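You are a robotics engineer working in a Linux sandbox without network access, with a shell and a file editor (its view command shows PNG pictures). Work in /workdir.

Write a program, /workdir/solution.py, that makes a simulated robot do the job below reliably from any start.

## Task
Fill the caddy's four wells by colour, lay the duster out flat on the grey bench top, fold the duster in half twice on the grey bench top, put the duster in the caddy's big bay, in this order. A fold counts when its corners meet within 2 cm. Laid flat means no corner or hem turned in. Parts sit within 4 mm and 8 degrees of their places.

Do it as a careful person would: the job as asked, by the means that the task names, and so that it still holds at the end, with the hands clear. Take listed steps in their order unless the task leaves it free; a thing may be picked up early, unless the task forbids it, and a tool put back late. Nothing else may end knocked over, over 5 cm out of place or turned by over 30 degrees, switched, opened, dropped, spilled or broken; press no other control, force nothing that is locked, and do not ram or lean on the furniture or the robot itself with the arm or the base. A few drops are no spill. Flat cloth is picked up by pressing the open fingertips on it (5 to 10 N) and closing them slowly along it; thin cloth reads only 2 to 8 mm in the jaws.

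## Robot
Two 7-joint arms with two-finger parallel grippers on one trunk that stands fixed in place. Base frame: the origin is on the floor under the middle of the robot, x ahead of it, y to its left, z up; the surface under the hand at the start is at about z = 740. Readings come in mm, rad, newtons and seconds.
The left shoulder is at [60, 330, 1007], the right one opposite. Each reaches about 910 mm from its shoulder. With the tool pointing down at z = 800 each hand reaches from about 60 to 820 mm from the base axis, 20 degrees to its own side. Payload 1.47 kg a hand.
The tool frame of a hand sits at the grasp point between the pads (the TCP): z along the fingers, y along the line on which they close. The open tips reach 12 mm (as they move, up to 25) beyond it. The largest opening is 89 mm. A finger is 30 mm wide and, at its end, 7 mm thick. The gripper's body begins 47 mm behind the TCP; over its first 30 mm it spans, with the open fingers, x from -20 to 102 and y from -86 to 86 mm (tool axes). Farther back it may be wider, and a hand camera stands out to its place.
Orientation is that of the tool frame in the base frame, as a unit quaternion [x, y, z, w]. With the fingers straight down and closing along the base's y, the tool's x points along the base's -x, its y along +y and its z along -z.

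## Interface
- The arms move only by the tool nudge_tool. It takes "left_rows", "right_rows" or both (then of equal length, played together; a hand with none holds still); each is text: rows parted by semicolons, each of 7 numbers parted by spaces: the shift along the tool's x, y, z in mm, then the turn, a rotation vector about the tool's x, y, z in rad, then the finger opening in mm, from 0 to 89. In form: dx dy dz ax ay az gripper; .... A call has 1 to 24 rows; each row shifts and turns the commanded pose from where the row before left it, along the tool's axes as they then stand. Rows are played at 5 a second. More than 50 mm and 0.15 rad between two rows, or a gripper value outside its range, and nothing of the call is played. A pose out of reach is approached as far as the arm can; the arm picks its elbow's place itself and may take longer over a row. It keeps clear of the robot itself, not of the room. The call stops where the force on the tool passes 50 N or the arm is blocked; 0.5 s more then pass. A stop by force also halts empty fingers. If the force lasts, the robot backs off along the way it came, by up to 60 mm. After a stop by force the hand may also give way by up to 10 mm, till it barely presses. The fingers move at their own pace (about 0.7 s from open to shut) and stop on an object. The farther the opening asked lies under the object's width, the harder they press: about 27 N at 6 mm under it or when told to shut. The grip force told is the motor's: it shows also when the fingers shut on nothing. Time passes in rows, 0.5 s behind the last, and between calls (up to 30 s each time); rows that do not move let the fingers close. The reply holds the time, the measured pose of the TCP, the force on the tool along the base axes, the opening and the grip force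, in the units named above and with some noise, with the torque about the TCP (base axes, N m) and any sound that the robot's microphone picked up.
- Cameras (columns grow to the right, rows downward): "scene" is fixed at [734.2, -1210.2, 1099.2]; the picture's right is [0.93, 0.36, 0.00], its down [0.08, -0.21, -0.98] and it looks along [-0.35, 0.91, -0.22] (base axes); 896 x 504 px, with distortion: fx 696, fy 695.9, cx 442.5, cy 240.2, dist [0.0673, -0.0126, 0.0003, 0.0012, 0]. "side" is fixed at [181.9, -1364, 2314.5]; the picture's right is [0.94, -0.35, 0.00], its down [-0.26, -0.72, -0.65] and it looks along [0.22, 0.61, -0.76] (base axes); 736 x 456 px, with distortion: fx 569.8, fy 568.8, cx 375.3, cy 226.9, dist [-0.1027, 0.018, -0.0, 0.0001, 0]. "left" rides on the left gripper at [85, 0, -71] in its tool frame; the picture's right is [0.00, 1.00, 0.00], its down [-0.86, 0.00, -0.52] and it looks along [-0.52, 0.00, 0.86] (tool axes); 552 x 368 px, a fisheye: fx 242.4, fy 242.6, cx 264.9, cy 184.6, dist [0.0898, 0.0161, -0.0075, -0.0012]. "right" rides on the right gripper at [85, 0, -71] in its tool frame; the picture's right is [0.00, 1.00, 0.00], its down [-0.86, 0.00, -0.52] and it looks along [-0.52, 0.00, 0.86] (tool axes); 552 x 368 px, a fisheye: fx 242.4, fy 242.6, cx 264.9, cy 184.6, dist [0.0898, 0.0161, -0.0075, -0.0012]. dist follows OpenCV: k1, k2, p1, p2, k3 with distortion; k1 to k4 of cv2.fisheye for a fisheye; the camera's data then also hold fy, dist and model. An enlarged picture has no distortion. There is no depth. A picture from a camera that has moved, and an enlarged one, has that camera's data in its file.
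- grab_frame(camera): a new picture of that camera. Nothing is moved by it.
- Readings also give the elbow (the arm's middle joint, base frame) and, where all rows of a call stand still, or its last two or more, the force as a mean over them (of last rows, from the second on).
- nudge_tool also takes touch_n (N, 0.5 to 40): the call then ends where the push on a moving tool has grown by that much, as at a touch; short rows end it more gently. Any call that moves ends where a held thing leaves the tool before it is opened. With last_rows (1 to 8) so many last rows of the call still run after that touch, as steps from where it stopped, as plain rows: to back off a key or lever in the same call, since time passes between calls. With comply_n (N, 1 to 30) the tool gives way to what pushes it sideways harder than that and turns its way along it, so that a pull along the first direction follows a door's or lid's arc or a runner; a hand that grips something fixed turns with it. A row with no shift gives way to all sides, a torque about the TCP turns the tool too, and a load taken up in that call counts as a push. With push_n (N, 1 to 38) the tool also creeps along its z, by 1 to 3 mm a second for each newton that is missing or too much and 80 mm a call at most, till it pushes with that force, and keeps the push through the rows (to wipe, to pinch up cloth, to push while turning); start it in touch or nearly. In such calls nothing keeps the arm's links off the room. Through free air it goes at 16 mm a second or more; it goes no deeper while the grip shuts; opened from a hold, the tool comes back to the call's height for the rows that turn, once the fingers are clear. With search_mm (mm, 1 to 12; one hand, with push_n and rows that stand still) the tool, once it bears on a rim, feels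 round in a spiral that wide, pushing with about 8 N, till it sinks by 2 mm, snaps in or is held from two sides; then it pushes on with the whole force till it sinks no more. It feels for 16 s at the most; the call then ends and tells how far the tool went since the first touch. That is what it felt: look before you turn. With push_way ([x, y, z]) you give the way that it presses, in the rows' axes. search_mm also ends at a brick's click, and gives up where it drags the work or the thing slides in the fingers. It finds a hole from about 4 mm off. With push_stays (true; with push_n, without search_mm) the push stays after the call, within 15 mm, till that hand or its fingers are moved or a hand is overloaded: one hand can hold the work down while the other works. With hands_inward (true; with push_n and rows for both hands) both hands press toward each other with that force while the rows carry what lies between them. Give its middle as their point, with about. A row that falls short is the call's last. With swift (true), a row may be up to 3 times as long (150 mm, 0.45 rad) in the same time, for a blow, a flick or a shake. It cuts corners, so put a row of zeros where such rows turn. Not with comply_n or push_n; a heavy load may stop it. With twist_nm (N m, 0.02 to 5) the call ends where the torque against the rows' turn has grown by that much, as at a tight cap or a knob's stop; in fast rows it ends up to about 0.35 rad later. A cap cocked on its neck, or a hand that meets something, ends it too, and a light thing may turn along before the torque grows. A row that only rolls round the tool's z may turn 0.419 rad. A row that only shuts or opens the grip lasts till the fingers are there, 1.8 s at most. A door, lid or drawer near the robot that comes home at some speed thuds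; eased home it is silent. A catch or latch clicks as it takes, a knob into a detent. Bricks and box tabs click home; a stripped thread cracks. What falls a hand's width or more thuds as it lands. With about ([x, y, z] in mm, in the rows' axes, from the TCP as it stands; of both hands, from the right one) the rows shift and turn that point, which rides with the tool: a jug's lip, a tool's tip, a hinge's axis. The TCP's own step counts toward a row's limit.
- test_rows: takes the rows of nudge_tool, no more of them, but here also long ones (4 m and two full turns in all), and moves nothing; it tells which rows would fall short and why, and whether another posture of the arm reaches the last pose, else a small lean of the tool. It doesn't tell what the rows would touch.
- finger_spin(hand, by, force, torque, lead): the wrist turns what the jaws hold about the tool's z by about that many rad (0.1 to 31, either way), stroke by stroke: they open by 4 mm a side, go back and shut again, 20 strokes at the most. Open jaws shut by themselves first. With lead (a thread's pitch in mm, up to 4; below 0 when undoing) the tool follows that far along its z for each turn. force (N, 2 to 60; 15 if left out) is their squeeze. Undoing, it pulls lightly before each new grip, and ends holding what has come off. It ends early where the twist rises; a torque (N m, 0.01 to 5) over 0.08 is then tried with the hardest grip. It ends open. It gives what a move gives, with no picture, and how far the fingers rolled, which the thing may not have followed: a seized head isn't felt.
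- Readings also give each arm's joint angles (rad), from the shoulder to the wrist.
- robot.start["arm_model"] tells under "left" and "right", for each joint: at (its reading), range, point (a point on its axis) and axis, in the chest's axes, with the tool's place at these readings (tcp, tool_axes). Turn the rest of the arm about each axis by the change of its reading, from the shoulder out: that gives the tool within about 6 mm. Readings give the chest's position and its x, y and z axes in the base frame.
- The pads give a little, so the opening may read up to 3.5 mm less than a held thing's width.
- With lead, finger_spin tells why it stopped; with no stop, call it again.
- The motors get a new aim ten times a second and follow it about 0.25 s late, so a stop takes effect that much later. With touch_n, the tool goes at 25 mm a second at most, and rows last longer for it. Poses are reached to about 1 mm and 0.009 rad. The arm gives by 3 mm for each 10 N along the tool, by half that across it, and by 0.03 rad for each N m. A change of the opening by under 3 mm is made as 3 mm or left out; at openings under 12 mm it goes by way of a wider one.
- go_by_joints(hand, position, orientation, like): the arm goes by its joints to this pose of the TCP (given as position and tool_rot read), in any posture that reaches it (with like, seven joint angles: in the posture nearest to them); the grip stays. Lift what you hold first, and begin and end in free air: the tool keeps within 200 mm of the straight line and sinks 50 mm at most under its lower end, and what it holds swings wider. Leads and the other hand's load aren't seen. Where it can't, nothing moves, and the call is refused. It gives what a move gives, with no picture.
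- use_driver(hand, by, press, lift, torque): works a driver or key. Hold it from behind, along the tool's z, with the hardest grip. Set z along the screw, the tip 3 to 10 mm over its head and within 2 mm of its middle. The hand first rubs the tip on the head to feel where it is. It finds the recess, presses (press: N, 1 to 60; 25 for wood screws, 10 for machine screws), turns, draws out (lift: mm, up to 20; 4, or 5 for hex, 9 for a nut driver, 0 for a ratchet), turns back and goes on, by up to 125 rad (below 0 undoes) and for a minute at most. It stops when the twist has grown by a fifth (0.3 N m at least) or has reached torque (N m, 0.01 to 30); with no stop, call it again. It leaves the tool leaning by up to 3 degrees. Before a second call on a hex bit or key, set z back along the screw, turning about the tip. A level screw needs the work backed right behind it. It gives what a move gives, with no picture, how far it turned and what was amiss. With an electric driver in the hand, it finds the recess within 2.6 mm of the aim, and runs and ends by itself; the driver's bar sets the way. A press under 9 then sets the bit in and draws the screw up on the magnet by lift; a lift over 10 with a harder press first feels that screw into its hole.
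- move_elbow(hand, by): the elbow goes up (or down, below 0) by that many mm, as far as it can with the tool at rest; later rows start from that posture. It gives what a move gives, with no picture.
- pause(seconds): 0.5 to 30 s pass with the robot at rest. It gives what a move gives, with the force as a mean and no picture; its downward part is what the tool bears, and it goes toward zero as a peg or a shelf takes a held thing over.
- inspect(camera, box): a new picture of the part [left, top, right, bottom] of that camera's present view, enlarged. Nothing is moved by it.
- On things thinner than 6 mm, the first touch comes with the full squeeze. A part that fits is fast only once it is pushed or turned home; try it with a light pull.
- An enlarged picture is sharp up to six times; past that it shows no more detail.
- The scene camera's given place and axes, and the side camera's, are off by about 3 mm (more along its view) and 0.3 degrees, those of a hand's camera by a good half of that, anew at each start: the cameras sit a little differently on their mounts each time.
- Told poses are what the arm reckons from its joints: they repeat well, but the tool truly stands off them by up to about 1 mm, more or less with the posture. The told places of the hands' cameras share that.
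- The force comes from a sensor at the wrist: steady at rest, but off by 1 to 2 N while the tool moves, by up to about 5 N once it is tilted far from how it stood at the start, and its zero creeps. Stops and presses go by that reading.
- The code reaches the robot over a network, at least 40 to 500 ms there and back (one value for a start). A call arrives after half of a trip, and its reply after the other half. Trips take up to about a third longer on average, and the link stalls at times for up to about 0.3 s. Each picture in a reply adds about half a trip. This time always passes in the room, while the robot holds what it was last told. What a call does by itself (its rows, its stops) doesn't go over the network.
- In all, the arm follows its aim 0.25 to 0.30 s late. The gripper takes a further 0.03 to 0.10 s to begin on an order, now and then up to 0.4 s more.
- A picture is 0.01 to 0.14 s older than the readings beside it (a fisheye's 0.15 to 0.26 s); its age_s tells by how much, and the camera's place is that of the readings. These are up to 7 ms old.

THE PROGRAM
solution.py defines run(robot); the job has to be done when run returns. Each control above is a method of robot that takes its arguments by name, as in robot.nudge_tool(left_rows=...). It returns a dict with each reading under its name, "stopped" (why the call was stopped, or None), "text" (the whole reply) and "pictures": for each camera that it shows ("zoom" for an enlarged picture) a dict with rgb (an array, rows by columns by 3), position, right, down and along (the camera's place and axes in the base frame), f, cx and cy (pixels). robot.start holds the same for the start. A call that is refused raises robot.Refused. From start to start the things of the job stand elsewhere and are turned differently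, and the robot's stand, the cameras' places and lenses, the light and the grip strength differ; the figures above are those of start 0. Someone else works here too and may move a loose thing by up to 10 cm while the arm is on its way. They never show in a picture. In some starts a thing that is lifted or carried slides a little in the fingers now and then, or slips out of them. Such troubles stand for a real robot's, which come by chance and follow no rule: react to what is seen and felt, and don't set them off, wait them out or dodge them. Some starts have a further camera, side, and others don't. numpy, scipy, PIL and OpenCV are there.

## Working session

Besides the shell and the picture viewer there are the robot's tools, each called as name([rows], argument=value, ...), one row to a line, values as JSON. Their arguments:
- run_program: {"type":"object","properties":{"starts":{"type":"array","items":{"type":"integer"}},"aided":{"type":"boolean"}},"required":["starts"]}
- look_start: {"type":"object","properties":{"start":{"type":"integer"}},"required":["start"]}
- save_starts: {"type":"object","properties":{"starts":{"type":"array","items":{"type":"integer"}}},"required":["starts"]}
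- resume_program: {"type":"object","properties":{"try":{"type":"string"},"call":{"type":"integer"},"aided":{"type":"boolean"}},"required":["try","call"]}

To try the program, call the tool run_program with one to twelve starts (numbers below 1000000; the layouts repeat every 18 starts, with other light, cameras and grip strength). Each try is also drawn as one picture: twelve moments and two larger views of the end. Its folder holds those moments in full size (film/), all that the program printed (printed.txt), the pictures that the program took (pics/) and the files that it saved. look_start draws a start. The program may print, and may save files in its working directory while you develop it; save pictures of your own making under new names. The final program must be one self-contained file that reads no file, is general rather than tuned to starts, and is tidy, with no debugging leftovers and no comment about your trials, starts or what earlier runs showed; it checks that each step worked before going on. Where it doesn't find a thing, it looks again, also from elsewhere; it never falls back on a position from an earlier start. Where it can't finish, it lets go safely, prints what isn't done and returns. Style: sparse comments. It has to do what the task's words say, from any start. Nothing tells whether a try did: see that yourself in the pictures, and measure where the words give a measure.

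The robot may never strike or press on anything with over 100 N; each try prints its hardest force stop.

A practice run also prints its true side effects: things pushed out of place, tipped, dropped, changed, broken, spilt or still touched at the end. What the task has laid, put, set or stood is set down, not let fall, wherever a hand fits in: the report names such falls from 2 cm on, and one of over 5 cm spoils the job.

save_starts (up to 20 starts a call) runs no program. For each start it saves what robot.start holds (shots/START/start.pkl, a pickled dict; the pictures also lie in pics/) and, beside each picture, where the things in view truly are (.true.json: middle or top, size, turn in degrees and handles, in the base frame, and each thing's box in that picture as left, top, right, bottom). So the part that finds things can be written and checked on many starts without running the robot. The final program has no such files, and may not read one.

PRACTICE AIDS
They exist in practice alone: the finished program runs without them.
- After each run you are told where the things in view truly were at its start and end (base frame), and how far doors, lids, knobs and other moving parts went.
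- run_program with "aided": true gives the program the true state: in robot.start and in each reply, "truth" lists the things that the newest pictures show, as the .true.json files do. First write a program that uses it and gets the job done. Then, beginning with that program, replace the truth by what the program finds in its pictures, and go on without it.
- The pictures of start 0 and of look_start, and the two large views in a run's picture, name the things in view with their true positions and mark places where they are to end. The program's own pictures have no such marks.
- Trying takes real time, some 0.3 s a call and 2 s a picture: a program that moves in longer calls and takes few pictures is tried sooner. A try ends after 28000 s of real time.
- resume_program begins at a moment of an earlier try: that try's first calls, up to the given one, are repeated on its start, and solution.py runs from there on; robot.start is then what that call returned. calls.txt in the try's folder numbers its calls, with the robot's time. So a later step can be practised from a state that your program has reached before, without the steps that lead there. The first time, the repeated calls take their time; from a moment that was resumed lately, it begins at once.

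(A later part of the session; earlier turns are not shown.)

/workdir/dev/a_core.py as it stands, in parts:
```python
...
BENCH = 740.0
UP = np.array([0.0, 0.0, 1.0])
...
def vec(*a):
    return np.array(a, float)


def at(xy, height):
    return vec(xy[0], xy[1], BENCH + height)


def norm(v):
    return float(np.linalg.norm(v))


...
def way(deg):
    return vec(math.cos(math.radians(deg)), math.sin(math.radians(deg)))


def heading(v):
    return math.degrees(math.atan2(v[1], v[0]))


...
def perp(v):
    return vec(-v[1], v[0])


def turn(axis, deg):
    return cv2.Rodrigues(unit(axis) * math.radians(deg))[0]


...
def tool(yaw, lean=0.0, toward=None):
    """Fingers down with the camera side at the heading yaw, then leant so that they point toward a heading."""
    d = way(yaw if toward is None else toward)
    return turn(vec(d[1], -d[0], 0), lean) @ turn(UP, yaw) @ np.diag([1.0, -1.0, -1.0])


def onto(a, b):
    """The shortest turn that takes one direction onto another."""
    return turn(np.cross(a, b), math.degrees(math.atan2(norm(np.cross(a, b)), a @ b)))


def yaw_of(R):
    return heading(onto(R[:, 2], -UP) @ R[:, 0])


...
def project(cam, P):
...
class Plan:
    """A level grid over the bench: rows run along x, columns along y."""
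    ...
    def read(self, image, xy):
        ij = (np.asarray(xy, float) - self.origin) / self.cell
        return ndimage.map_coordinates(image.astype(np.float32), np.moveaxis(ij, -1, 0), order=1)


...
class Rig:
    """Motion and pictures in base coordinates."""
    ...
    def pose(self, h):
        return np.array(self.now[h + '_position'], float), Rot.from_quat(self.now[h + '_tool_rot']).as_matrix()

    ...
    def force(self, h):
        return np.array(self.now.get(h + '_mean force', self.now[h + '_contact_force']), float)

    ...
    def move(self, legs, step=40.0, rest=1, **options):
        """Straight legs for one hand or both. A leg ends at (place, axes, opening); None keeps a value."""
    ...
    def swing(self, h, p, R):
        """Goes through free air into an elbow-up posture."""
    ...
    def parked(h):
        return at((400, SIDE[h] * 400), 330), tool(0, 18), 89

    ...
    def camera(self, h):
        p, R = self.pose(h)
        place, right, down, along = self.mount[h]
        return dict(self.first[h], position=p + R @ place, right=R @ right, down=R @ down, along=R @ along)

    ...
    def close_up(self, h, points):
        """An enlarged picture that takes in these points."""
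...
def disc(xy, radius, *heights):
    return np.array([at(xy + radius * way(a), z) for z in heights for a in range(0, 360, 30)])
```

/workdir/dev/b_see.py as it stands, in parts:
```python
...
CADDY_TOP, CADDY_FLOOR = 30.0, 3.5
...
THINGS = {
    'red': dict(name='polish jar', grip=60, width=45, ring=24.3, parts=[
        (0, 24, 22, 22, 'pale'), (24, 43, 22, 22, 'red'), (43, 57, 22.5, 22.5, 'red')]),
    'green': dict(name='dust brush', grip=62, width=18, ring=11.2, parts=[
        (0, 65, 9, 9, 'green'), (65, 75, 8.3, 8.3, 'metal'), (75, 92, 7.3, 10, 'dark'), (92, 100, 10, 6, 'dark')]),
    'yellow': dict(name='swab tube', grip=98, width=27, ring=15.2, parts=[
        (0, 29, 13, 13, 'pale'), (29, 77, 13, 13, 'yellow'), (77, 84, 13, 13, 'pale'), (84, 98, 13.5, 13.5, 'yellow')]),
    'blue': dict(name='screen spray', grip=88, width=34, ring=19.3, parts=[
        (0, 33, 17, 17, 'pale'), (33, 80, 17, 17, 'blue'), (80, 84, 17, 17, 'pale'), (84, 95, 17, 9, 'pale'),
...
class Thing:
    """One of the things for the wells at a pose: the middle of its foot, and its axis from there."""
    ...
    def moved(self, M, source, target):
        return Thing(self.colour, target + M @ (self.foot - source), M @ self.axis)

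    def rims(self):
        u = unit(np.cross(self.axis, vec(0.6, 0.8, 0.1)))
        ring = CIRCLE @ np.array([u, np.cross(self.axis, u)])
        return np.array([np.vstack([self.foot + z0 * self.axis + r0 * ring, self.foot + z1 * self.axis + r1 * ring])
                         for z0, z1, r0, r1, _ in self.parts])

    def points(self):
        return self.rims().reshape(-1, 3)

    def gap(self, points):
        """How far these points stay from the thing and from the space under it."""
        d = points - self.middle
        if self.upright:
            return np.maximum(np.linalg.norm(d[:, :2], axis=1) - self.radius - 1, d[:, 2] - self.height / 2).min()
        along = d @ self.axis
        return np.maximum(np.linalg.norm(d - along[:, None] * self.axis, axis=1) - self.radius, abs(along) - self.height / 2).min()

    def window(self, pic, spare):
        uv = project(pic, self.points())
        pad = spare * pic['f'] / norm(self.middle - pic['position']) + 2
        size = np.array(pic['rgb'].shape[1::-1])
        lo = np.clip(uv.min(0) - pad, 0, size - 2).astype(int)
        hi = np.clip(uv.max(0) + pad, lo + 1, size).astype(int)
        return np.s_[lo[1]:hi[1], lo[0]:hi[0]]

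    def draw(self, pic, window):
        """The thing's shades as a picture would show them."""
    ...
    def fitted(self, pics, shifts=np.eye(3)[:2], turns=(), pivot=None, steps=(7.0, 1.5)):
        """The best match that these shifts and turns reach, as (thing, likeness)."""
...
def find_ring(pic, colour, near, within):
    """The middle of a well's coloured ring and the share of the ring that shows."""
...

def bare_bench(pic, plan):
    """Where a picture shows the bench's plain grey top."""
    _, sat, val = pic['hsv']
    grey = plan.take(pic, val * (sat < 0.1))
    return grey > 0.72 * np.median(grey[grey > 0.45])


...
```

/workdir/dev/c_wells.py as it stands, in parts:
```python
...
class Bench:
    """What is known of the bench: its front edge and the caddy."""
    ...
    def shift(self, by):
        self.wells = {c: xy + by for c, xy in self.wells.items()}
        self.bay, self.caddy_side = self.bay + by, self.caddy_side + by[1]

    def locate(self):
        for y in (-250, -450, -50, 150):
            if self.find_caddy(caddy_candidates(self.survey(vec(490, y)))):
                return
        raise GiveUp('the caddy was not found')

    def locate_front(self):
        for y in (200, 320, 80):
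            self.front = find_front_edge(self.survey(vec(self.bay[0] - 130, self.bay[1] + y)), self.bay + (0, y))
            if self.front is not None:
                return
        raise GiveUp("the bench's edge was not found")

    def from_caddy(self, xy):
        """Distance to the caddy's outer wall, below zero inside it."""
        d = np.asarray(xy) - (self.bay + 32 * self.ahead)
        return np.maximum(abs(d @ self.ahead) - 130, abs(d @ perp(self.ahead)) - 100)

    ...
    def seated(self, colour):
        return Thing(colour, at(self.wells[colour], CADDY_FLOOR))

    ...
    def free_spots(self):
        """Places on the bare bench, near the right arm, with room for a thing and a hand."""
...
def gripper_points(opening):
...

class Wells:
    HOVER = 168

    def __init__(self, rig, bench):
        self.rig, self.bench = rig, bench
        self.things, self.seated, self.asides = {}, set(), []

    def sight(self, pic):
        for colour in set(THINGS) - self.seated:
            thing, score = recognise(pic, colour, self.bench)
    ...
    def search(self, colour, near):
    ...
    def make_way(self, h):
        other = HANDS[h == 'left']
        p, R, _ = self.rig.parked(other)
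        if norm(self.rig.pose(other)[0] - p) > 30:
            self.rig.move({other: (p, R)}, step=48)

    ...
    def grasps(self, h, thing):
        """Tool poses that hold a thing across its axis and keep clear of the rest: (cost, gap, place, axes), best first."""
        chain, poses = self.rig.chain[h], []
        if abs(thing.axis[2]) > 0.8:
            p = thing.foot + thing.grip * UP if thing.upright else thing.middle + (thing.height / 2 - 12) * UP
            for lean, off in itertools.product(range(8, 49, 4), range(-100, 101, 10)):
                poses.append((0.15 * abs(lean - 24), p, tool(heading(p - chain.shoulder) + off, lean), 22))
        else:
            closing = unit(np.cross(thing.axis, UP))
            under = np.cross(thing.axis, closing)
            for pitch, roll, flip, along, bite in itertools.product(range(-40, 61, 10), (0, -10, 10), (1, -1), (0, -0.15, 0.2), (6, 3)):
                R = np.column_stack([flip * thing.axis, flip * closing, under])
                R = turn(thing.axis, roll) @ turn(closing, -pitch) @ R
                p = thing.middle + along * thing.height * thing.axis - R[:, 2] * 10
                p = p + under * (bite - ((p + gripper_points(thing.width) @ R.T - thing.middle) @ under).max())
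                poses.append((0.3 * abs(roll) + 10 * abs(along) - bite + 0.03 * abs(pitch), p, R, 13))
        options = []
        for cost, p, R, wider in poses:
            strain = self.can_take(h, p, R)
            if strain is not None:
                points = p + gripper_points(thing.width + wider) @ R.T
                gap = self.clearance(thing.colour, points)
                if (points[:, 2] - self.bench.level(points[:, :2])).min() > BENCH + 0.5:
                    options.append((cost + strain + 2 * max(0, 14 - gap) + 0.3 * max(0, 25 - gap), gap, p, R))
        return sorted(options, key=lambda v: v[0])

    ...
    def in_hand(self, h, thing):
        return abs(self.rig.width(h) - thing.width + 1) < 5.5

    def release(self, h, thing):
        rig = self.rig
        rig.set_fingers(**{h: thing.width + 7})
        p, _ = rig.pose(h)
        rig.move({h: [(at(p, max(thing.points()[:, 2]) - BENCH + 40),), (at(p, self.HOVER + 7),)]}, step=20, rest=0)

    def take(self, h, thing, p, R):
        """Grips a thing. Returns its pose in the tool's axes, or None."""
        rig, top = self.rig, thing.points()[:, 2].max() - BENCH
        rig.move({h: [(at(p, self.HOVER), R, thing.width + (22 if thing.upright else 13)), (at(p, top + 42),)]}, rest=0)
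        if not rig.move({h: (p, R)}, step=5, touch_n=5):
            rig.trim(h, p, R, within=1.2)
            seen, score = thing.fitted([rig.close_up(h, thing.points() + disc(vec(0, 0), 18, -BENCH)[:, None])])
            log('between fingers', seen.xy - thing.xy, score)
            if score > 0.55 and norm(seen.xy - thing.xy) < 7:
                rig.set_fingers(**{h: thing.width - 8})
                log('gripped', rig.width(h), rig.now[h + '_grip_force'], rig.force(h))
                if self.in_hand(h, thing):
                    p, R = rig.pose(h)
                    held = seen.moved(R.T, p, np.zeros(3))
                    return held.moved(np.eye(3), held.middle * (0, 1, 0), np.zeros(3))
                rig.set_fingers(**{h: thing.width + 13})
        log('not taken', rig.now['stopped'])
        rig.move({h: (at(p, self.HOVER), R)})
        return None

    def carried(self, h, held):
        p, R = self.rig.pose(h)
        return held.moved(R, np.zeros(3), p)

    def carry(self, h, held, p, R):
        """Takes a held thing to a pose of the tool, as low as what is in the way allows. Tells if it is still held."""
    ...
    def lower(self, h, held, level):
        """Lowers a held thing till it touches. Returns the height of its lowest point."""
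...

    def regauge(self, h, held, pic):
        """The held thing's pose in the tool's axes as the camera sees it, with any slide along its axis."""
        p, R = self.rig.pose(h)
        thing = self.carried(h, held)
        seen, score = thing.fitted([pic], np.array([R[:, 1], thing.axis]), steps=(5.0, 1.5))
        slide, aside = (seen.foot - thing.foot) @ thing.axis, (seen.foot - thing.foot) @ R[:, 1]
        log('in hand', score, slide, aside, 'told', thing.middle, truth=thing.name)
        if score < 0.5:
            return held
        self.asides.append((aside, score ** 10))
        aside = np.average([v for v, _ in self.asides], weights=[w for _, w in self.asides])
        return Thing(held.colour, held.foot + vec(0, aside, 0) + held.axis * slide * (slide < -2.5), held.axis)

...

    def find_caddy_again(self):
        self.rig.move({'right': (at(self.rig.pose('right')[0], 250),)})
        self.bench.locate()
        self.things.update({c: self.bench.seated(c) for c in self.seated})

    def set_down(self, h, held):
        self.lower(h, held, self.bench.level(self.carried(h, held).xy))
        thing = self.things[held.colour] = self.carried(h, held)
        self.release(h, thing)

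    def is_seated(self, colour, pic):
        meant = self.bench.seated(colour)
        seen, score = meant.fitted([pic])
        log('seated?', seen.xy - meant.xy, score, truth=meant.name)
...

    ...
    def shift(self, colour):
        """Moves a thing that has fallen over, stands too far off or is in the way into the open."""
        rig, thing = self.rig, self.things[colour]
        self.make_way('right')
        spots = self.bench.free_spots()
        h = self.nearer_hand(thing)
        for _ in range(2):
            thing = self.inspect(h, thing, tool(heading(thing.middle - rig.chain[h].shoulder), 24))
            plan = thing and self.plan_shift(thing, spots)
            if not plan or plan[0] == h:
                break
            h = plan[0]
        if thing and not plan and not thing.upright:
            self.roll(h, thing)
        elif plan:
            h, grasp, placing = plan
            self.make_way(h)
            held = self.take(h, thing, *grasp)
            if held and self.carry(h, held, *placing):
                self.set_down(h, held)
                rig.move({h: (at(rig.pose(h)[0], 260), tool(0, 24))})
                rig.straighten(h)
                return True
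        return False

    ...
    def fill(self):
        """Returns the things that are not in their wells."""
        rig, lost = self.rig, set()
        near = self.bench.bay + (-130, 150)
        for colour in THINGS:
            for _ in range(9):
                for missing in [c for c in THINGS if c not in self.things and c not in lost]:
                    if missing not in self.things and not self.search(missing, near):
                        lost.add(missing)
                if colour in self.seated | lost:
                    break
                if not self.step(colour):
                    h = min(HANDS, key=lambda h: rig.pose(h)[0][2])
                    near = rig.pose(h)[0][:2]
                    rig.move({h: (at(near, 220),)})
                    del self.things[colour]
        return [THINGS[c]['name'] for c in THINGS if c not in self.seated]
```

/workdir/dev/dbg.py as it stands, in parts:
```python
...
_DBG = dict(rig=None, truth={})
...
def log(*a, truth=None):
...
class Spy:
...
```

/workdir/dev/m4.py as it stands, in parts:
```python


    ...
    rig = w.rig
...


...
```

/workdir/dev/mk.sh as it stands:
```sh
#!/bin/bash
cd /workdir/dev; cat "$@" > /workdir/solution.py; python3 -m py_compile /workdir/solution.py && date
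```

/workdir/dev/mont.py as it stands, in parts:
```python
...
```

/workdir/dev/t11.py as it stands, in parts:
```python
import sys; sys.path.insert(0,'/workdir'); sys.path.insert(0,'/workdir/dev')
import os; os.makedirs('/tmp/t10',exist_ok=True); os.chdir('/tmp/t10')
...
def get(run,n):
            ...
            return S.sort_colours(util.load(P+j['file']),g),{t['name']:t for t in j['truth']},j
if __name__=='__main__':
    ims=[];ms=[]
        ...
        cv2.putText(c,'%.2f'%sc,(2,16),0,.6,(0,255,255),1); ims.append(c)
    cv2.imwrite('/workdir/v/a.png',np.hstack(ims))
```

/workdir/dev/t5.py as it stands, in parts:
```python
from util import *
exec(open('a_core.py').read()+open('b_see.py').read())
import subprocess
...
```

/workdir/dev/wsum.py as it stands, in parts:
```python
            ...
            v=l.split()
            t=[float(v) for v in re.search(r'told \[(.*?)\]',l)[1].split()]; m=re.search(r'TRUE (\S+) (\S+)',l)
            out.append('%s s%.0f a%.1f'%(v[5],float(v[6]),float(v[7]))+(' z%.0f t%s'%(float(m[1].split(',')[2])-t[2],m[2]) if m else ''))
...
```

```bash
cd /workdir; python3 dev/wsum.py 017 | cut -c1-620
```

```text
0 | w44 0.95 s0 a-1.0 z1 t0 L4 0.92 NT#32 NT#43 NT#57 NT#70 NT#83 NT#94 NT#108 NT#119 NT#130 | w26 0.95 s-1 a-0.8 z-0 t1 L4 0.89 | w34 0.88 s-2 a-1.3 z1 t0 L28 | w33 0.89 s-1 a-1.1 z0 t0 L3 0.69
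3 | w44 0.90 s-3 a-2.6 z0 t0 L1 0.89 | w18 0.57 s-1 a-2.4 z0 t0 L30 i0.73/2 | w18 0.54 s-2 a-2.3 z0 t0 L29 i0.72/2 | w18 0.56 s-1 a-2.4 z0 t0 L29 i0.74/2 | w18 0.53 s-1 a-2.8 z0 t1 L29 i0.74/2 | w18 0.53 s-0 a-3.0 z0 t0 L29 i0.73/2 | w17 0.49 s-1 a-4.9 z0 t1 L29 i0.75/2 | w17 0.53 s-1 a-2.7 z1 t1 L3 0.72 | w26 0.90 s-1 a-3.0 z0 t1 L4 0.86 i0.76/2 | w34 0.85 s-2 a-2.8 z0 t1 L4 0.65
4 | w44 0.93 s0 a0.8 z-0 t0 L30 | w44 0.91 s-0 a0.2 z1 t1 L29 | w44 0.92 s-0 a0.1 z0 t0 L29 | w44 0.92 s-0 a-0.1 z0 t0 L29 | w44 0.92 s0 a0.2 z0 t0 L30 | w44 0.92 s0 a0.0 z1 t0 L29 | w44 0.93 s0 a0.3 z0 t0 L29 | w44 0.93 s-0 a0.2 z0 t0 L29 | w44 0.93 s-1 a-0.1 z-0 t0 L30 | w17 0.61 s-1 a1.9 z-0 t0 L30 i0.72/2 | w17 0.00 s0 a0.0 z1 t0 L30 i0.68/2 | w17 0.00 s0 a0.0 z2 t0 L28 i0.69/2 | w17 0.00 s0 a0.0 z1 t0 L30 i0.71/2 | w17 0.00 s0 a0.0 z1 t0 L29 i0.72/2 | w17 0.00 s0 a0.0 z1 t0 L30 i0.69/2 | w17 0.05 s-12 a-1.1 z1 t0 L29 i0.70/2 | w17 0.00 s0 a0.0 z0 t0 L29 i0.69/2 | w17 0.00 s0 a0.0 z0 t0 L30 | w26 0.92 s1 a0.2
6 | w44 0.94 s-3 a0.2 z0 t0 L1 0.91 | w18 0.60 s-3 a1.5 z-0 t0 L27 i0.76/2 | w18 0.52 s-3 a2.3 z1 t0 L1 0.78 | w26 0.91 s-1 a0.1 z0 t1 L4 0.87 i0.79/2 | w33 0.84 s-0 a0.1 z-0 t0 L4 0.67
8 | w44 0.92 s-0 a-0.0 z1 t0 L4 0.92 | w17 0.64 s-1 a1.5 z-1 t0 L4 0.72 | w26 0.92 s1 a0.2 z0 t1 L4 0.88 | w34 0.89 s-1 a0.4 z-1 t0 L5 0.70
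9 NT#18 | w44 0.92 s-1 a0.7 z1 t0 L4 0.92 | w17 0.60 s-2 a2.5 z0 t0 L5 0.74 | w26 0.93 s-1 a0.8 z0 t0 L30 | w26 0.93 s-0 a0.9 z0 t0 L4 0.89 | w33 SLIP@6#99 i0.85/2 SHIFT#108 | w33 i0.74/2 | w33 0.88 s-1 a1.1 z-0 t0 L4 0.69
14 | w44 SLIP@11#17 i0.79/2 SHIFT#26 | w36 NT#34 i0.78/2 SHIFT#44 | w36 NT#52 i0.79/2 SHIFT#62 | w36 NT#70 i0.78/2 SHIFT#80 | w36 NT#87 i0.79/2 SHIFT#97 | w36 NT#103 i0.78/2 SHIFT#113 | w36 NT#119 i0.78/2 SHIFT#129 | w36 NT#135 i0.78/2 SHIFT#145 | w36 NT#151 | w17 0.69 s-3 a-1.0 z-0 t0 L1 0.71 | w26 0.93 s-2 a0.1 z0 t0 L28 | w26 0.91 s-1 a0.4 z0 t1 L4 0.84 | w26 0.00 s0 a0.0 z-56 t64 SLIP@1#223 i0.86/2 ROLL#234 i0.87/2 ROLL#247 i0.87/2 ROLL#260 i0.87/2 ROLL#273 i0.85/2 ROLL#286 i0.88/2 ROLL#299 | w33 0.83 s-1 a0.3 z-0 t1 L46 i0.85/2 SHIFT#337 | w33 i0.75/2 | w33 0.83 s-3 a0.3 z0 t2 L44 i0.89/2 ROLL#386 i0.92/2 RO
15 | w44 0.92 s-1 a-1.1 z-0 t0 L30 | w44 0.91 s-0 a-1.4 z0 t0 L29 | w44 0.92 s-0 a-1.0 z0 t0 L29 | w44 0.93 s-1 a-1.2 z1 t0 L29 | w44 0.92 s-0 a-1.1 z1 t0 L29 | w44 0.92 s-1 a-1.4 z1 t0 L29 | w44 0.93 s-1 a-1.9 z0 t0 L30 | w44 0.94 s-1 a-1.1 z0 t0 L29 | w44 0.92 s-0 a-1.4 z0 t0 L29 | w18 0.67 s-4 a-1.6 z-0 t0 L26 i0.60/2 i0.63/2 | w17 0.00 s0 a0.0 z0 t0 L30 i0.65/2 | w17 0.00 s0 a0.0 z1 t0 L3 0.65 | w26 0.89 s-3 a-1.9 z0 t1 L1 0.86 | w33 0.84 s-2 a-1.4 z-0 t0 L4 0.66
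```

```bash
cd /workdir; cat > dev/t12.py <<'E'
import sys,re; sys.path.insert(0,'/workdir/dev')
from t11 import *
from scipy.spatial.transform import Rotation as Rot
def cases(run):
    L=open('/workdir/runs/%s/log.txt'%run).read().split('\n'); out=[]; c={}
    for l in L:
        if not l: continue
        n=int(l.split()[0][1:])
        if '] inspect [' in l: c=dict(insp=np.array([float(v) for v in re.search(r'inspect \[(.*?)\]',l)[1].split()]))
        if 'between' in l: c['btw']=np.array([float(v) for v in re.search(r'fingers \[(.*?)\]',l)[1].split()]); c['nb']=n
        if 'gripped' in l: c['colour']={44:'red',45:'red',17:'green',18:'green',26:'yellow',27:'yellow',33:'blue',34:'blue'}.get(int(float(l.split()[4])))
        if '] well [' in l: c['well']=np.array([float(v) for v in re.search(r'well \[(.*?)\]',l)[1].split()]); c['n']=n
        if 'in hand' in l: c['told']=np.array([float(v) for v in re.search(r'told \[(.*?)\]',l)[1].split()]); c['aside']=float(l.split()[7])
        if 'lowered' in l and 'n' in c: c['L']=float(l.split()[4]); out.append(c); c={}
    return out
if __name__=='__main__':
    ims=[]
    for a in sys.argv[1:]:
        run,k=a.split(':'); c=cases(run)[int(k)]
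        pic,T,j=get(run,c['n'])
        th=S.Thing(c['colour'],c['told']-[0,0,S.THINGS[c['colour']]['parts'][-1][1]/2])
        w=th.window(pic,8); d=th.draw(pic,w); im=pic['rgb'][w][...,::-1].copy()
        im=(255*(im/255.)**0.6).astype(np.uint8)
        s=440/im.shape[0]; im=cv2.resize(im,None,fx=s,fy=s,interpolation=cv2.INTER_CUBIC)
        for uv in (S.project(pic,th.rims()[0][:24])-(w[1].start,w[0].start)+0.5)*s-0.5: cv2.circle(im,(int(uv[0]),int(uv[1])),1,(255,0,255),-1)
        o=max(0,(im.shape[1]-240)//2); im=im[:440,o:o+240]; cc=np.zeros((440,240,3),np.uint8); cc[:im.shape[0],:im.shape[1]]=im
        cv2.putText(cc,'%s L%.0f'%(a[9:],c['L']),(2,16),0,.6,(0,255,255),1); ims.append(cc)
    cv2.imwrite('/workdir/v/a.png',np.hstack(ims))
E
python3 dev/t12.py 017_start4:0 017_start15:0 017_start8:0 017_start3:1 017_start8:1 017_start9:2 017_start0:2
python3 - <<'E'
import sys; sys.path.insert(0,'/workdir/dev')
from t12 import *
off=dict(red=-66.5,green=-16.5,yellow=24.5,blue=72.4)
for s in (0,3,4,6,8,9,15):
    run='017_start%d'%s; seen=set()
    for c in cases(run):
        if (c['colour'],c['L']<10) in seen: continue
        seen.add((c['colour'],c['L']<10))
        pic,T,j=get(run,c['n'])
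        cad=np.array(T['cleaning caddy']['centre'][:2])+[98,off[c['colour']]]
        print(s,c['colour'][0],'L%.0f'%c['L'],'btw',c['btw'],'ring err',c['well']-cad,'foot err',c['told'][:2]-T[S.THINGS[c['colour']]['name']]['centre'][:2],'aside',c['aside'])
E
```

```text
0 r L4 btw [-0.2 -0. ] ring err [0.3 0.2] foot err [1.6 0. ] aside -1.04
0 y L4 btw [0.1 0.3] ring err [0.4 0. ] foot err [ 0.3 -0.3] aside -0.77
0 b L28 btw [-0.3  0. ] ring err [0.4 0.4] foot err [ 0.4 -0.2] aside -1.26
0 b L3 btw [-0.5  0. ] ring err [0.4 0. ] foot err [0.8 0. ] aside -1.05
3 r L1 btw [ 0.5 -0. ] ring err [-2.8  2.6] foot err [-1.4  0.3] aside -2.64
3 g L30 btw [2.2 0.6] ring err [-2.9  2.6] foot err [1.5 0.1] aside -2.44
3 g L3 btw [ 1.4 -0.2] ring err [-2.7  2.4] foot err [ 0.3 -0.1] aside -2.7
3 y L4 btw [ 0.2 -0.2] ring err [-3.2  2.6] foot err [-0.4  1. ] aside -2.95
3 b L4 btw [ 0.8 -0.6] ring err [-3.1  2.4] foot err [-1.1  0.5] aside -2.76
4 r L30 btw [-1.5 -0.7] ring err [ 1.8 -0.9] foot err [-1.2 -0.1] aside 0.79
4 g L30 btw [-0.1  0.8] ring err [ 1.9 -0.9] foot err [0.  0.2] aside 1.87
4 y L30 btw [-0.6  0.1] ring err [ 1.5 -1.1] foot err [-0.1 -0.4] aside 0.19
4 b L29 btw [-0.7  0.3] ring err [ 2.1 -0.8] foot err [ 0.7 -0.8] aside -0.0
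4 b L3 btw [-0.4  0.7] ring err [ 2.1 -0.8] foot err [0.5 0.4] aside 0.01
6 r L1 btw [-0.7  0.4] ring err [-0.5 -0.3] foot err [1.  0.6] aside 0.24
6 g L27 btw [ 1.7 -0.5] ring err [-0.7 -0.5] foot err [3.1 0. ] aside 1.54
6 g L1 btw [1.4 1.1] ring err [-0.6 -0.5] foot err [1.8 0.1] aside 2.26
6 y L4 btw [-0.1  0.2] ring err [-0.2 -0.6] foot err [1.2 0. ] aside 0.11
6 b L4 btw [0.5 0.4] ring err [-0.2 -0.4] foot err [2.  0.8] aside 0.13
8 r L4 btw [-0.3  0.4] ring err [-0.6  0. ] foot err [0.2 0.1] aside -0.02
8 g L4 btw [ 0.2 -0.2] ring err [-0.5 -0.7] foot err [ 1.6 -0.2] aside 1.46
8 y L4 btw [0.3 0.2] ring err [-0.4 -0.6] foot err [0.7 0.1] aside 0.24
8 b L5 btw [-0.1 -0.6] ring err [-0.5 -0.6] foot err [-0.1  0.8] aside 0.41
9 r L4 btw [-0.2 -0.3] ring err [-1.4 -1.5] foot err [-1.1 -0.3] aside 0.72
9 g L5 btw [-0.  -0.5] ring err [-1.7 -1.7] foot err [-0.3 -0.6] aside 2.45
9 y L30 btw [-0.1 -0. ] ring err [-1.5 -1.5] foot err [-1.3 -0.6] aside 0.79
9 y L4 btw [-0.1 -0.1] ring err [-1.4 -1.3] foot err [-1.   0.1] aside 0.91
9 b L4 btw [-0.4 -0.4] ring err [-1.5 -1.1] foot err [-1.  -0.4] aside 1.07
15 r L30 btw [ 1.1 -1.6] ring err [-2.3  0.3] foot err [ 1.7 -0.4] aside -1.14
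15 g L26 btw [1.2 0.8] ring err [-2.8  0.3] foot err [ 1.4 -0.4] aside -1.55
15 g L3 btw [-1.   0.2] ring err [-1.5  0.3] foot err [-0.9  0. ] aside 0.0
15 y L1 btw [-0.2  0.5] ring err [-2.1  0.9] foot err [ 0.5 -0.3] aside -1.87
15 b L4 btw [0.1 1.2] ring err [-2.1  0.8] foot err [ 0.  -0.6] aside -1.43
```

View /workdir/v/a.png

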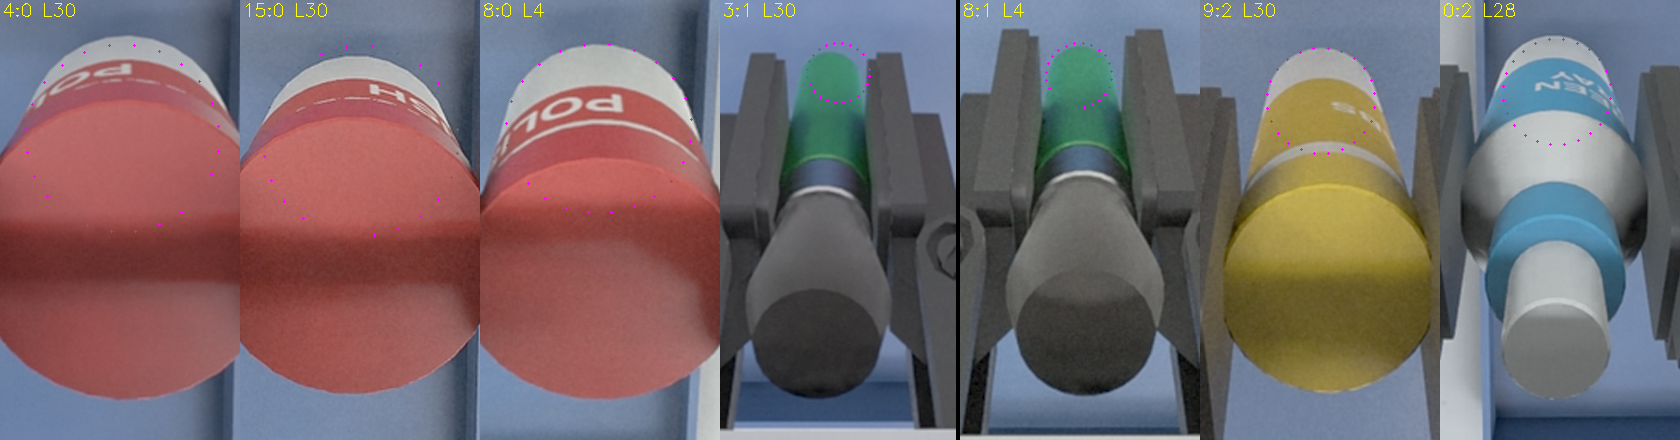

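```bash
cd /workdir; f() { echo == $1; grep -v -E "sight|bay " runs/017_start$1/log.txt | sed 's/ [0-9]*w\]/]/; s/; the commanded pose.*//' | cut -c1-165 | awk -v a=$2 -v b=$3 '{n=substr($1,2)+0; if(n>=a&&n<=b)print}'; }; f 0 24 33; f 14 8 45; f 14 205 250; python3 - <<'E'
import sys; sys.path.insert(0,'/workdir/dev')
from t11 import *
fs=[]
for run,ns in (('017_start0',(29,32)),('017_start14',(22,34)),('017_start14',(205,236))):
    for l in open('/workdir/runs/%s/pics.txt'%run):
        j=json.loads(l)
        if ns[0]<=j['n']<=ns[1]: fs.append('/workdir/runs/%s/'%run+j['file']); print(j['n'],j['file'][5:8],end=', ')
os.system('python3 /workdir/dev/mont.py /workdir/v/a.png 6 250 '+' '.join(fs))
E
```

```text
== 0
[24 39s] seated? [0.  1.1] 0.92 | TRUE 617,-442,772 0
[26 42s] inspect [ 318.2 -122.5  790. ] [0. 0. 1.] 0.88 1 | TRUE 317,-123,790 0
[26 42s] grasp 24.1 -1.18
[32 52s] between fingers [ 0.2 -0.1] 0.12
[32 52s] not taken None
== 14
[12 19s] inspect [713.7 116.8 768.5] [0. 0. 1.] 0.95 1 | TRUE 714,117,768 0
[12 19s] grasp 107.2 34.3
[15 24s] between fingers [0.2 0.8] 0.93
[16 26s] gripped 44.9 27.7 [ 0.1 -0.2  0.4]
[17 26s]    ! nudge_tool stopped in row 11 (right hand): the held thing left the tool
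[17 29s] carried 42.0 stopped in row 11 (right hand): the held thing left the tool; the comm 37.1 (254.0 -298.0 1230.0)
[26 40s] inspect [ 699.6 -135.3  760.3] [-0.  -1.  -0.1] 0.79 2 | TRUE 701,-135,766 89
[26 40s] shift plan right True [ 698.6 -147.5  804.4] -85.4 -0.42 [527.3 106.1 789.2] 19.1 -0.87
[32 51s] between fingers [ 2.1 -4.9] 0.63
[33 52s] gripped 36.7 0.10 [0.8 0.  4.1]
[34 55s] not taken None
[44 70s] inspect [ 702.  -136.3  763. ] [-0.  -1.  -0.1] 0.78 2 | TRUE 703,-136,766 89
[44 70s] shift plan right True [ 701.8 -149.3  805. ] -91.1 -0.41 [529.2 122.3 789.2] -11.1 -0.87
== 14
[208 346s] lowered 3.64 [0.  0.6 1. ]
[211 349s] seated? [-9.7  0.2] 0.84 | TRUE 757,-156,793 0
[216 357s] inspect [ 756.2 -157.1  792.5] [0. 0. 1.] 0.90 1 | TRUE 757,-156,793 0
[216 357s] grasp 17.6 83.9
[219 362s] between fingers [ 0.1 -0. ] 0.90
[220 364s] gripped 26.9 27.2 [0.3 0.5 0.5]
[221 368s] carried 72.0 None 25.4 (243.0 -328.9 1241.9)
[222 368s] well [ 755.6 -141.1] 1.00 [-11.2  15.5]
[222 368s] in hand 0.00 0.00 0.00 told [ 688.9 -155.7  832.8] | TRUE 741,-142,777 64
[223 368s]    ! nudge_tool stopped in row 1 (right hand): the held thing left the tool
[232 381s] inspect [ 707.2 -115.3  754.7] [ 1.   0.3 -0. ] 0.86 2 | TRUE 707,-115,757 90
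[234 387s] roll 8 [ 704.3 -106.6  794.3] [0.3 0.4 1.1]
[245 403s] inspect [ 706.9 -112.6  753.6] [1.  0.3 0. ] 0.87 2 | TRUE 706,-113,757 90
[247 409s] roll 8 [ 705.4 -104.8  789.2] [0.2 1.  2.2]
32 040, 22 027, 24 030, 26 032, 32 040, 211 248, 214 251, 216 254, 219 257, 222 260, 226 264, 228 266, 230 269, 232 271, 
```

View /workdir/v/a.png

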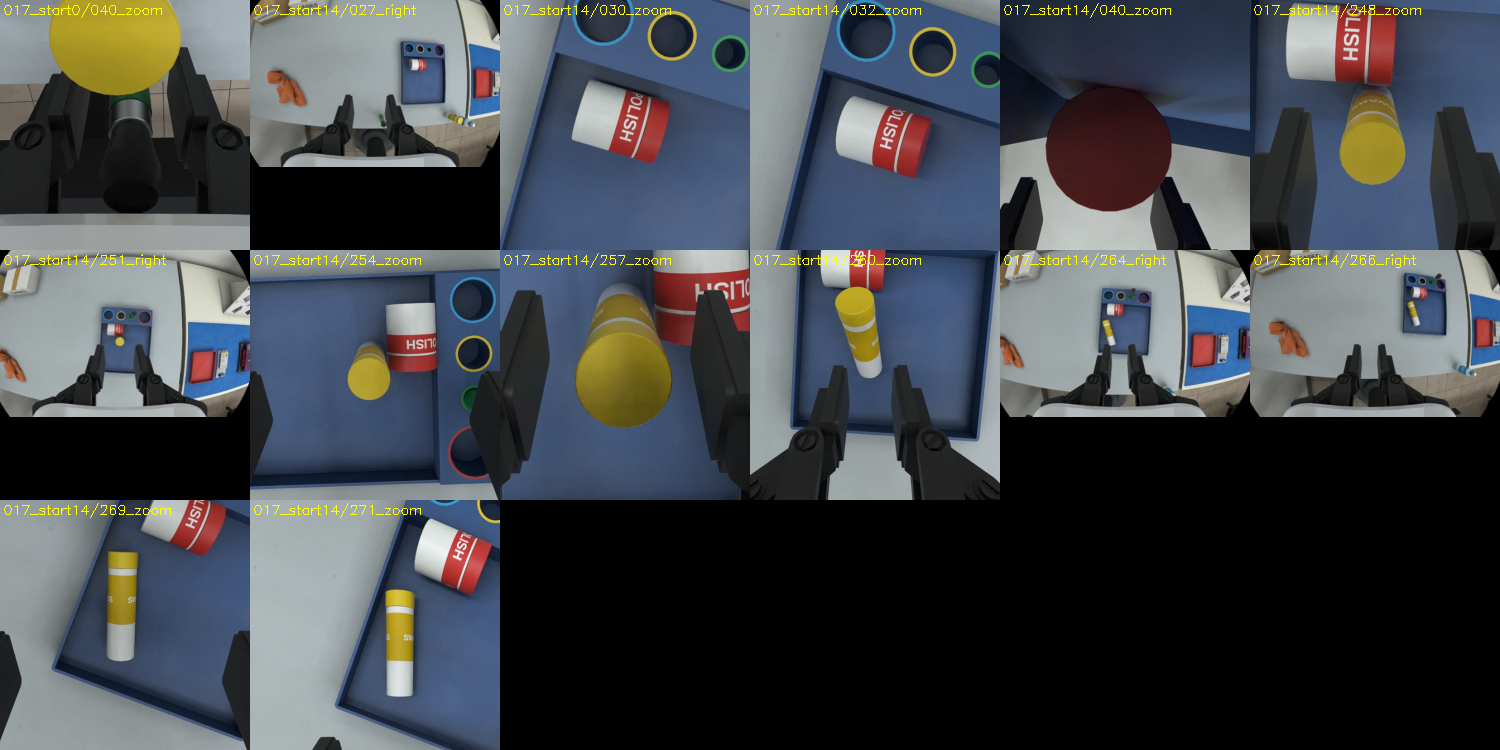

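```bash
cd /workdir/dev; python3 - <<'E'
s=open('b_see.py').read()
s=s.replace('''def bare_bench(''','''def find_arc(pic, image, near, radius, facing, within):
    """The middle of a level circle, from the arc on one side where an image falls off outward."""
    plan = Plan(near, within + radius + 4, 0.2, near[2] - BENCH)
    k = int((radius + 3) / plan.cell)
    x, y = np.mgrid[-k:k + 1, -k:k + 1] * plan.cell
    out = np.hypot(x, y) - radius
    arc = x * facing[0] + y * facing[1] > 0.6 * np.hypot(x, y)
    inside, outside = (arc * (out * sign > 0) * np.exp(-(out / width) ** 2) for sign, width in ((-1, 0.9), (1, 1.5)))
    score = cv2.filter2D(plan.take(pic, image), -1, (inside / inside.sum() - outside / outside.sum()).astype(np.float32))
    score[np.linalg.norm(plan.xy - near[:2], axis=2) > within] = 0
    return plan.xy[np.unravel_index(score.argmax(), score.shape)], score.max()


def find_foot(pic, thing, facing):
    """Where the foot of a thing is that hangs over the big bay, and how clearly it shows."""
    window = thing.window(pic, 10)
    navy = np.median(pic['rgb'][window][pic['masks']['navy'][window]], 0)
    unlike = np.linalg.norm(pic['rgb'] - navy, axis=2) / norm(navy)
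    return find_arc(pic, unlike, thing.foot, thing.radius, facing, 7)


def bare_bench(''')
open('b_see.py','w').write(s)
E
./mk.sh a_core.py dbg.py b_see.py c_wells.py m4.py; cd ..; python3 - <<'E'
import sys; sys.path.insert(0,'/workdir/dev')
from t12 import *
off=dict(red=-66.5,green=-16.5,yellow=24.5,blue=72.4)
res={}
for s in (0,3,4,6,8,9,15):
    run='017_start%d'%s; seen=set()
    for c in cases(run):
        pic,T,j=get(run,c['n'])
        th=S.Thing(c['colour'],c['told']-[0,0,S.THINGS[c['colour']]['parts'][-1][1]/2])
        xy,sc=S.find_foot(pic,th,S.vec(1,0))
        cad=np.array(T['cleaning caddy']['centre'][:2])+[98,off[c['colour']]]
        fe=xy-T[th.name]['centre'][:2]
        r,rs=S.find_arc(pic,pic['masks'][th.colour],S.at(c['well'],30),th.ring+1.2,S.vec(1,0),4)
        res.setdefault(th.colour,[]).append(np.r_[fe-(c['well']-cad),r-c['well'],sc,rs])
        if (c['colour'],c['L']<10) in seen: continue
        seen.add((c['colour'],c['L']<10))
        print(s,c['colour'][0],'L%.0f'%c['L'],'foot-told',xy-th.foot[:2]+[0,c['aside']],'%.2f'%sc,'foot err - ring err',fe-(c['well']-cad),'arc-ring',r-c['well'],'%.2f'%rs)
for k,v in res.items(): print(k,np.median(v,0).round(2),np.std(v,0).round(2))
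E
```

```text
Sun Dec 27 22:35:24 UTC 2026
0 r L4 foot-told [-0.6 -0. ] 0.32 foot err - ring err [0.7 0.8] arc-ring [-0.5 -0.1] 0.86
0 y L4 foot-told [ 0.6 -0.6] 0.33 foot err - ring err [ 0.5 -0.1] arc-ring [-0.4  0. ] 0.86
0 b L28 foot-told [1.  0.1] 0.54 foot err - ring err [1.  0.8] arc-ring [ 0.1 -0.1] 0.83
0 b L3 foot-told [ 0.4 -0.4] 0.54 foot err - ring err [0.8 0.6] arc-ring [ 0.1 -0.1] 0.83
3 r L1 foot-told [0.4 0.2] 0.44 foot err - ring err [1.8 0.5] arc-ring [-0.9  0.1] 0.86
3 g L30 foot-told [-2.8  0.2] 0.26 foot err - ring err [1.6 0.1] arc-ring [-0.4  0. ] 0.84
3 g L3 foot-told [-1.6 -0.3] 0.25 foot err - ring err [ 1.4 -0.1] arc-ring [-0.4  0. ] 0.87
3 y L4 foot-told [-0.6 -1.8] 0.28 foot err - ring err [ 2.2 -0.4] arc-ring [-0.6  0. ] 0.85
3 b L4 foot-told [-0.8 -0.8] 0.34 foot err - ring err [1.2 0.1] arc-ring [-0.1 -0.1] 0.85
4 r L30 foot-told [ 1.8 -0. ] 0.31 foot err - ring err [-1.2 -0. ] arc-ring [ 0.3 -0.1] 0.87
4 g L30 foot-told [0.4 1.7] 0.21 foot err - ring err [-1.5  0.9] arc-ring [0. 0.] 0.86
4 y L30 foot-told [0.8 0.4] 0.33 foot err - ring err [-0.8  0.9] arc-ring [0. 0.] 0.86
4 b L29 foot-told [0.6 0. ] 0.65 foot err - ring err [-0.8  0. ] arc-ring [ 0.7 -0.1] 0.83
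4 b L3 foot-told [ 0.4 -0.2] 0.48 foot err - ring err [-1.2  1. ] arc-ring [ 0.7 -0.1] 0.82
6 r L1 foot-told [0. 0.] 0.30 foot err - ring err [1.5 0.7] arc-ring [-0.9 -0.1] 0.86
6 g L27 foot-told [-2.2  1.3] 0.27 foot err - ring err [1.6 0.3] arc-ring [-0.4  0. ] 0.85
6 g L1 foot-told [-1.2  2.1] 0.25 foot err - ring err [1.2 0.4] arc-ring [-0.4  0. ] 0.87
6 y L4 foot-told [-0.4  1.1] 0.29 foot err - ring err [1.  1.6] arc-ring [-0.6  0. ] 0.86
6 b L4 foot-told [-1.  -0.1] 0.50 foot err - ring err [1.2 1. ] arc-ring [-0.1  0.1] 0.84
8 r L4 foot-told [-0.2  0.4] 0.34 foot err - ring err [0.6 0.5] arc-ring [-0.3  0.1] 0.88
8 g L4 foot-told [-0.8  1.5] 0.24 foot err - ring err [1.3 0.5] arc-ring [-0.2  0. ] 0.85
8 y L4 foot-told [0. 1.] 0.31 foot err - ring err [1.1 1.5] arc-ring [-0.4  0. ] 0.85
8 b L5 foot-told [0.  0.2] 0.49 foot err - ring err [0.4 1.2] arc-ring [0.3 0.1] 0.83
9 r L4 foot-told [0.2 0.1] 0.36 foot err - ring err [0.5 0.6] arc-ring [-0.3  0.1] 0.88
9 g L5 foot-told [-0.8  1.6] 0.27 foot err - ring err [0.6 0.3] arc-ring [0. 0.] 0.86
9 y L30 foot-told [-0.2  0.8] 0.32 foot err - ring err [0.  0.9] arc-ring [-0.4  0. ] 0.86
9 y L4 foot-told [0.  0.7] 0.33 foot err - ring err [0.4 1.2] arc-ring [-0.4  0. ] 0.87
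9 b L4 foot-told [0.2 0.9] 0.49 foot err - ring err [0.7 0.5] arc-ring [ 0.1 -0.1] 0.84
15 r L30 foot-told [-2.4  0.1] 0.38 foot err - ring err [1.6 0.5] arc-ring [-1.1 -0.1] 0.84
15 g L26 foot-told [-1.4 -0.4] 0.24 foot err - ring err [2.8 0.5] arc-ring [-0.6  0. ] 0.87
15 g L3 foot-told [ 6.8 -1.6] 0.08 foot err - ring err [ 7.4 -1.9] arc-ring [-0.4  0. ] 0.84
15 y L1 foot-told [-0.2 -0.9] 0.36 foot err - ring err [ 2.4 -0.2] arc-ring [-0.8  0. ] 0.85
15 b L4 foot-told [-0.4 -0. ] 0.40 foot err - ring err [1.7 0. ] arc-ring [-0.3 -0.1] 0.83
red [ 0.7  0.5 -0.5 -0.1  0.3  0.9] [1.4 0.4 0.6 0.1 0.  0. ]
yellow [-0.3  0.7 -0.2  0.   0.3  0.9] [1.2 0.6 0.3 0.  0.  0. ]
blue [ 0.8  0.6  0.1 -0.1  0.5  0.8] [0.9 0.4 0.3 0.1 0.1 0. ]
green [ 1.5  0.4 -0.4  0.   0.2  0.8] [1.9 0.8 0.3 0.  0.1 0. ]
```

```bash
cd /workdir/dev; python3 - <<'E'
s=open('b_see.py').read()
s=s.replace("ring=19.3","ring=19.7")
open('b_see.py','w').write(s)
s=open('c_wells.py').read()
a=s.index("    def regauge"); b=s.index("    def find_caddy_again")
s=s[:a]+'''    def regauge(self, held, pic):
        """The held thing's pose in the tool's axes, as the camera sees it over the big bay."""
        p, R = self.rig.pose('right')
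        thing = self.carried('right', held)
        seen, score = thing.fitted([pic], np.array([R[:, 1], thing.axis]), steps=(5.0, 1.5))
        slide = seen.foot[2] - thing.foot[2]
        thing = Thing(held.colour, thing.foot + slide * (score > 0.6 and slide < -5) * UP)
        xy, clear = find_foot(pic, thing, self.bench.ahead)
        log('in hand', score, slide, clear, xy - thing.foot[:2], 'told', thing.middle, truth=thing.name)
        return Thing(held.colour, np.r_[xy, thing.foot[2]]).moved(R.T, p, np.zeros(3)) if clear > 0.13 else held

    def insert(self, held, R):
        """Lines the foot up with the ring from just above it and lets it in. Tells if it went down."""
        rig, bench, h = self.rig, self.bench, 'right'
        well = bench.wells[held.colour]
        over = at(well, CADDY_TOP + 5) - R @ held.foot
        if rig.move({h: [(over + 8 * UP, R), (over,)]}, step=25):
            return False
        pic = rig.close_up(h, disc(well, held.ring + 14, CADDY_TOP))
        ring, clear = find_arc(pic, pic['masks'][held.colour], at(well, CADDY_TOP), held.ring + 1.1, bench.ahead, 4.5)
        log('hover', ring - well, clear, ring - self.carried(h, held).foot[:2])
        well = ring if clear > 0.45 else well
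        for along, across in ((0, 0), (1.2, 0), (-1.2, 0), (0, 1.2), (0, -1.2)):
            aim = at(well + along * bench.ahead + across * perp(bench.ahead), CADDY_TOP + 3)
            for k in range(4):
                miss = aim - self.carried(h, held).foot
                if norm(miss[:2]) < 0.25 and miss[2] < 1.5:
                    break
                rig.move({h: (rig.pose(h)[0] + miss, R)})
            blocked = rig.move({h: (rig.pose(h)[0] - 12 * UP,)}, step=1.3, touch_n=3, rest=0)
            height = self.carried(h, held).foot[2] - BENCH if blocked else self.lower(h, held, CADDY_FLOOR)
            log('lowered', height, rig.force(h), k, miss)
            if height < CADDY_FLOOR + 10 or not self.in_hand(h, held):
                return True
            rig.move({h: (rig.pose(h)[0] + (CADDY_TOP + 3 - height) * UP,)}, step=8)
        return False

    def put(self, held):
        """Seats a thing that the right hand holds upright. If it does not go in, it is stood in the big bay."""
        rig, h, bench, colour = self.rig, 'right', self.bench, held.colour
        for _ in range(3):
            R = onto(rig.pose(h)[1] @ held.axis, UP) @ rig.pose(h)[1]
            R = turn(UP, heading(bench.ahead) - yaw_of(R)) @ R
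            near = bench.wells[colour] - 78 * bench.ahead
            if not self.carry(h, held, at(near, 44) - R @ held.foot, R):
                return False
            pic = rig.close_up(h, np.vstack([disc(bench.wells[colour], 40, CADDY_TOP), disc(near, 36, 30, 44 + held.height)]))
            well, share = find_ring(pic, colour, bench.wells[colour], 30)
            log('well', well, share, None if well is None else well - bench.wells[colour])
            if share > 0.5:
                break
            self.find_caddy_again()
        else:
            self.set_down(h, held)
            return False
        bench.shift(well - bench.wells[colour])
        self.things.update({c: bench.seated(c) for c in self.seated})
        held = self.regauge(held, pic)
        if self.insert(held, R):
            self.release(h, bench.seated(colour))
            return self.is_seated(colour, rig.close_up(h, disc(well, 50, 0, held.height)))
        if self.in_hand(h, held) and self.carry(h, held, at(bench.bay, 44) - R @ held.foot, R):
            self.set_down(h, held)
        return False

'''+s[b:]
s=s.replace("self.things, self.seated, self.asides = {}, set(), []","self.things, self.seated = {}, set()")
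# pad-only bite
s=s.replace("""                p = p + under * (bite - ((p + gripper_points(thing.width) @ R.T - thing.middle) @ under).max())
                poses.append((0.3 * abs(roll) + 10 * abs(along) - bite + 0.03 * abs(pitch), p, R, 13))""",
"""                p = p + under * (bite - ((p + tips @ R.T - thing.middle) @ under).reshape(2, 2).max(1).min())
                poses += [(0.3 * abs(roll) + 10 * abs(along) - 0.4 * bite + 0.03 * abs(pitch) + abs(aside), p + aside * closing, R, 13)
                          for aside in (0, -4, 4)]""")
s=s.replace("""            for pitch, roll, flip, along, bite in itertools.product(range(-40, 61, 10), (0, -10, 10), (1, -1), (0, -0.15, 0.2), (6, 3)):""",
"""            tips = np.array([(x, y * thing.radius, 24) for y in (-1, 1) for x in (-15, 15)])
            for pitch, roll, flip, along, bite in itertools.product(
                    (-40, -20, 0, 20, 40, 50, 60), (0, -12, 12), (1, -1), (0, -0.15, 0.2), (thing.radius - 3, 4)):""")
s=s.replace("""            seen, score = thing.fitted([rig.close_up(h, thing.points() + disc(vec(0, 0), 18, -BENCH)[:, None])])
            log('between fingers', seen.xy - thing.xy, score)
            if score > 0.55 and norm(seen.xy - thing.xy) < 7:
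""","""            if self.still_there(h, thing):
""")
s=s.replace("held = seen.moved(R.T, p, np.zeros(3))","held = thing.moved(R.T, p, np.zeros(3))")
s=s.replace('''    def take(self, h, thing, p, R):''','''    def still_there(self, h, thing):
        """Checks a thing between the open fingers, unless another stands in the camera's way."""
        sight = np.linspace(self.rig.camera(h)['position'], thing.foot, 20)
        if any(t.gap(sight) < thing.radius for c, t in self.things.items() if c != thing.colour):
            return True
        seen, score = thing.fitted([self.rig.close_up(h, thing.points() + disc(vec(0, 0), 18, -BENCH)[:, None])])
        log('between fingers', seen.xy - thing.xy, score)
        return score > 0.4 and norm(seen.xy - thing.xy) < (7 if thing.upright else 14)

    def take(self, h, thing, p, R):''')
s=s.replace("""        self.make_way('right')
        spots = self.bench.free_spots()
""","""        self.make_way('right')
        if self.bench.from_caddy(thing.xy) < 80:
            self.find_caddy_again()
        spots = self.bench.free_spots()
""")
s=s.replace("for _ in range(9):\n                for missing","for _ in range(TRIES):\n                for missing")
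s=s.replace("class Wells:\n    HOVER = 168","TRIES = 6\n\n\nclass Wells:\n    HOVER = 168")
open('c_wells.py','w').write(s)
s=open('wsum.py').read()
a=s.index("        if 'in hand' in l:"); b=s.index("        if 'lowered'")
s=s[:a]+'''        if 'in hand' in l:
            v=l.split(); out.append('s%.0f c%s'%(float(v[6]),v[7]))
        if '] hover' in l: out.append('h'+re.sub(r'\\s+',',',re.search(r'hover \\[\\s*(.*?)\\s*\\]',l)[1]))
        if 'DROP' in l: out.append('DROP')
'''+s[b:]
open('wsum.py','w').write(s)
E
cat > m4.py <<'E'


def run(robot):
    rig = _DBG['rig'] = Rig(Spy(robot))
    bench = Bench(rig)
    rig.swing('left', *rig.parked('left')[:2])
    rig.swing('right', at((490, -250), 340), tool(0, 31))
    bench.locate()
    bench.locate_front()
    w = Wells(rig, bench)
    print(w.fill())
E
./mk.sh a_core.py dbg.py b_see.py c_wells.py m4.py
```

```text
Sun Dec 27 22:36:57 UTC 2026
```

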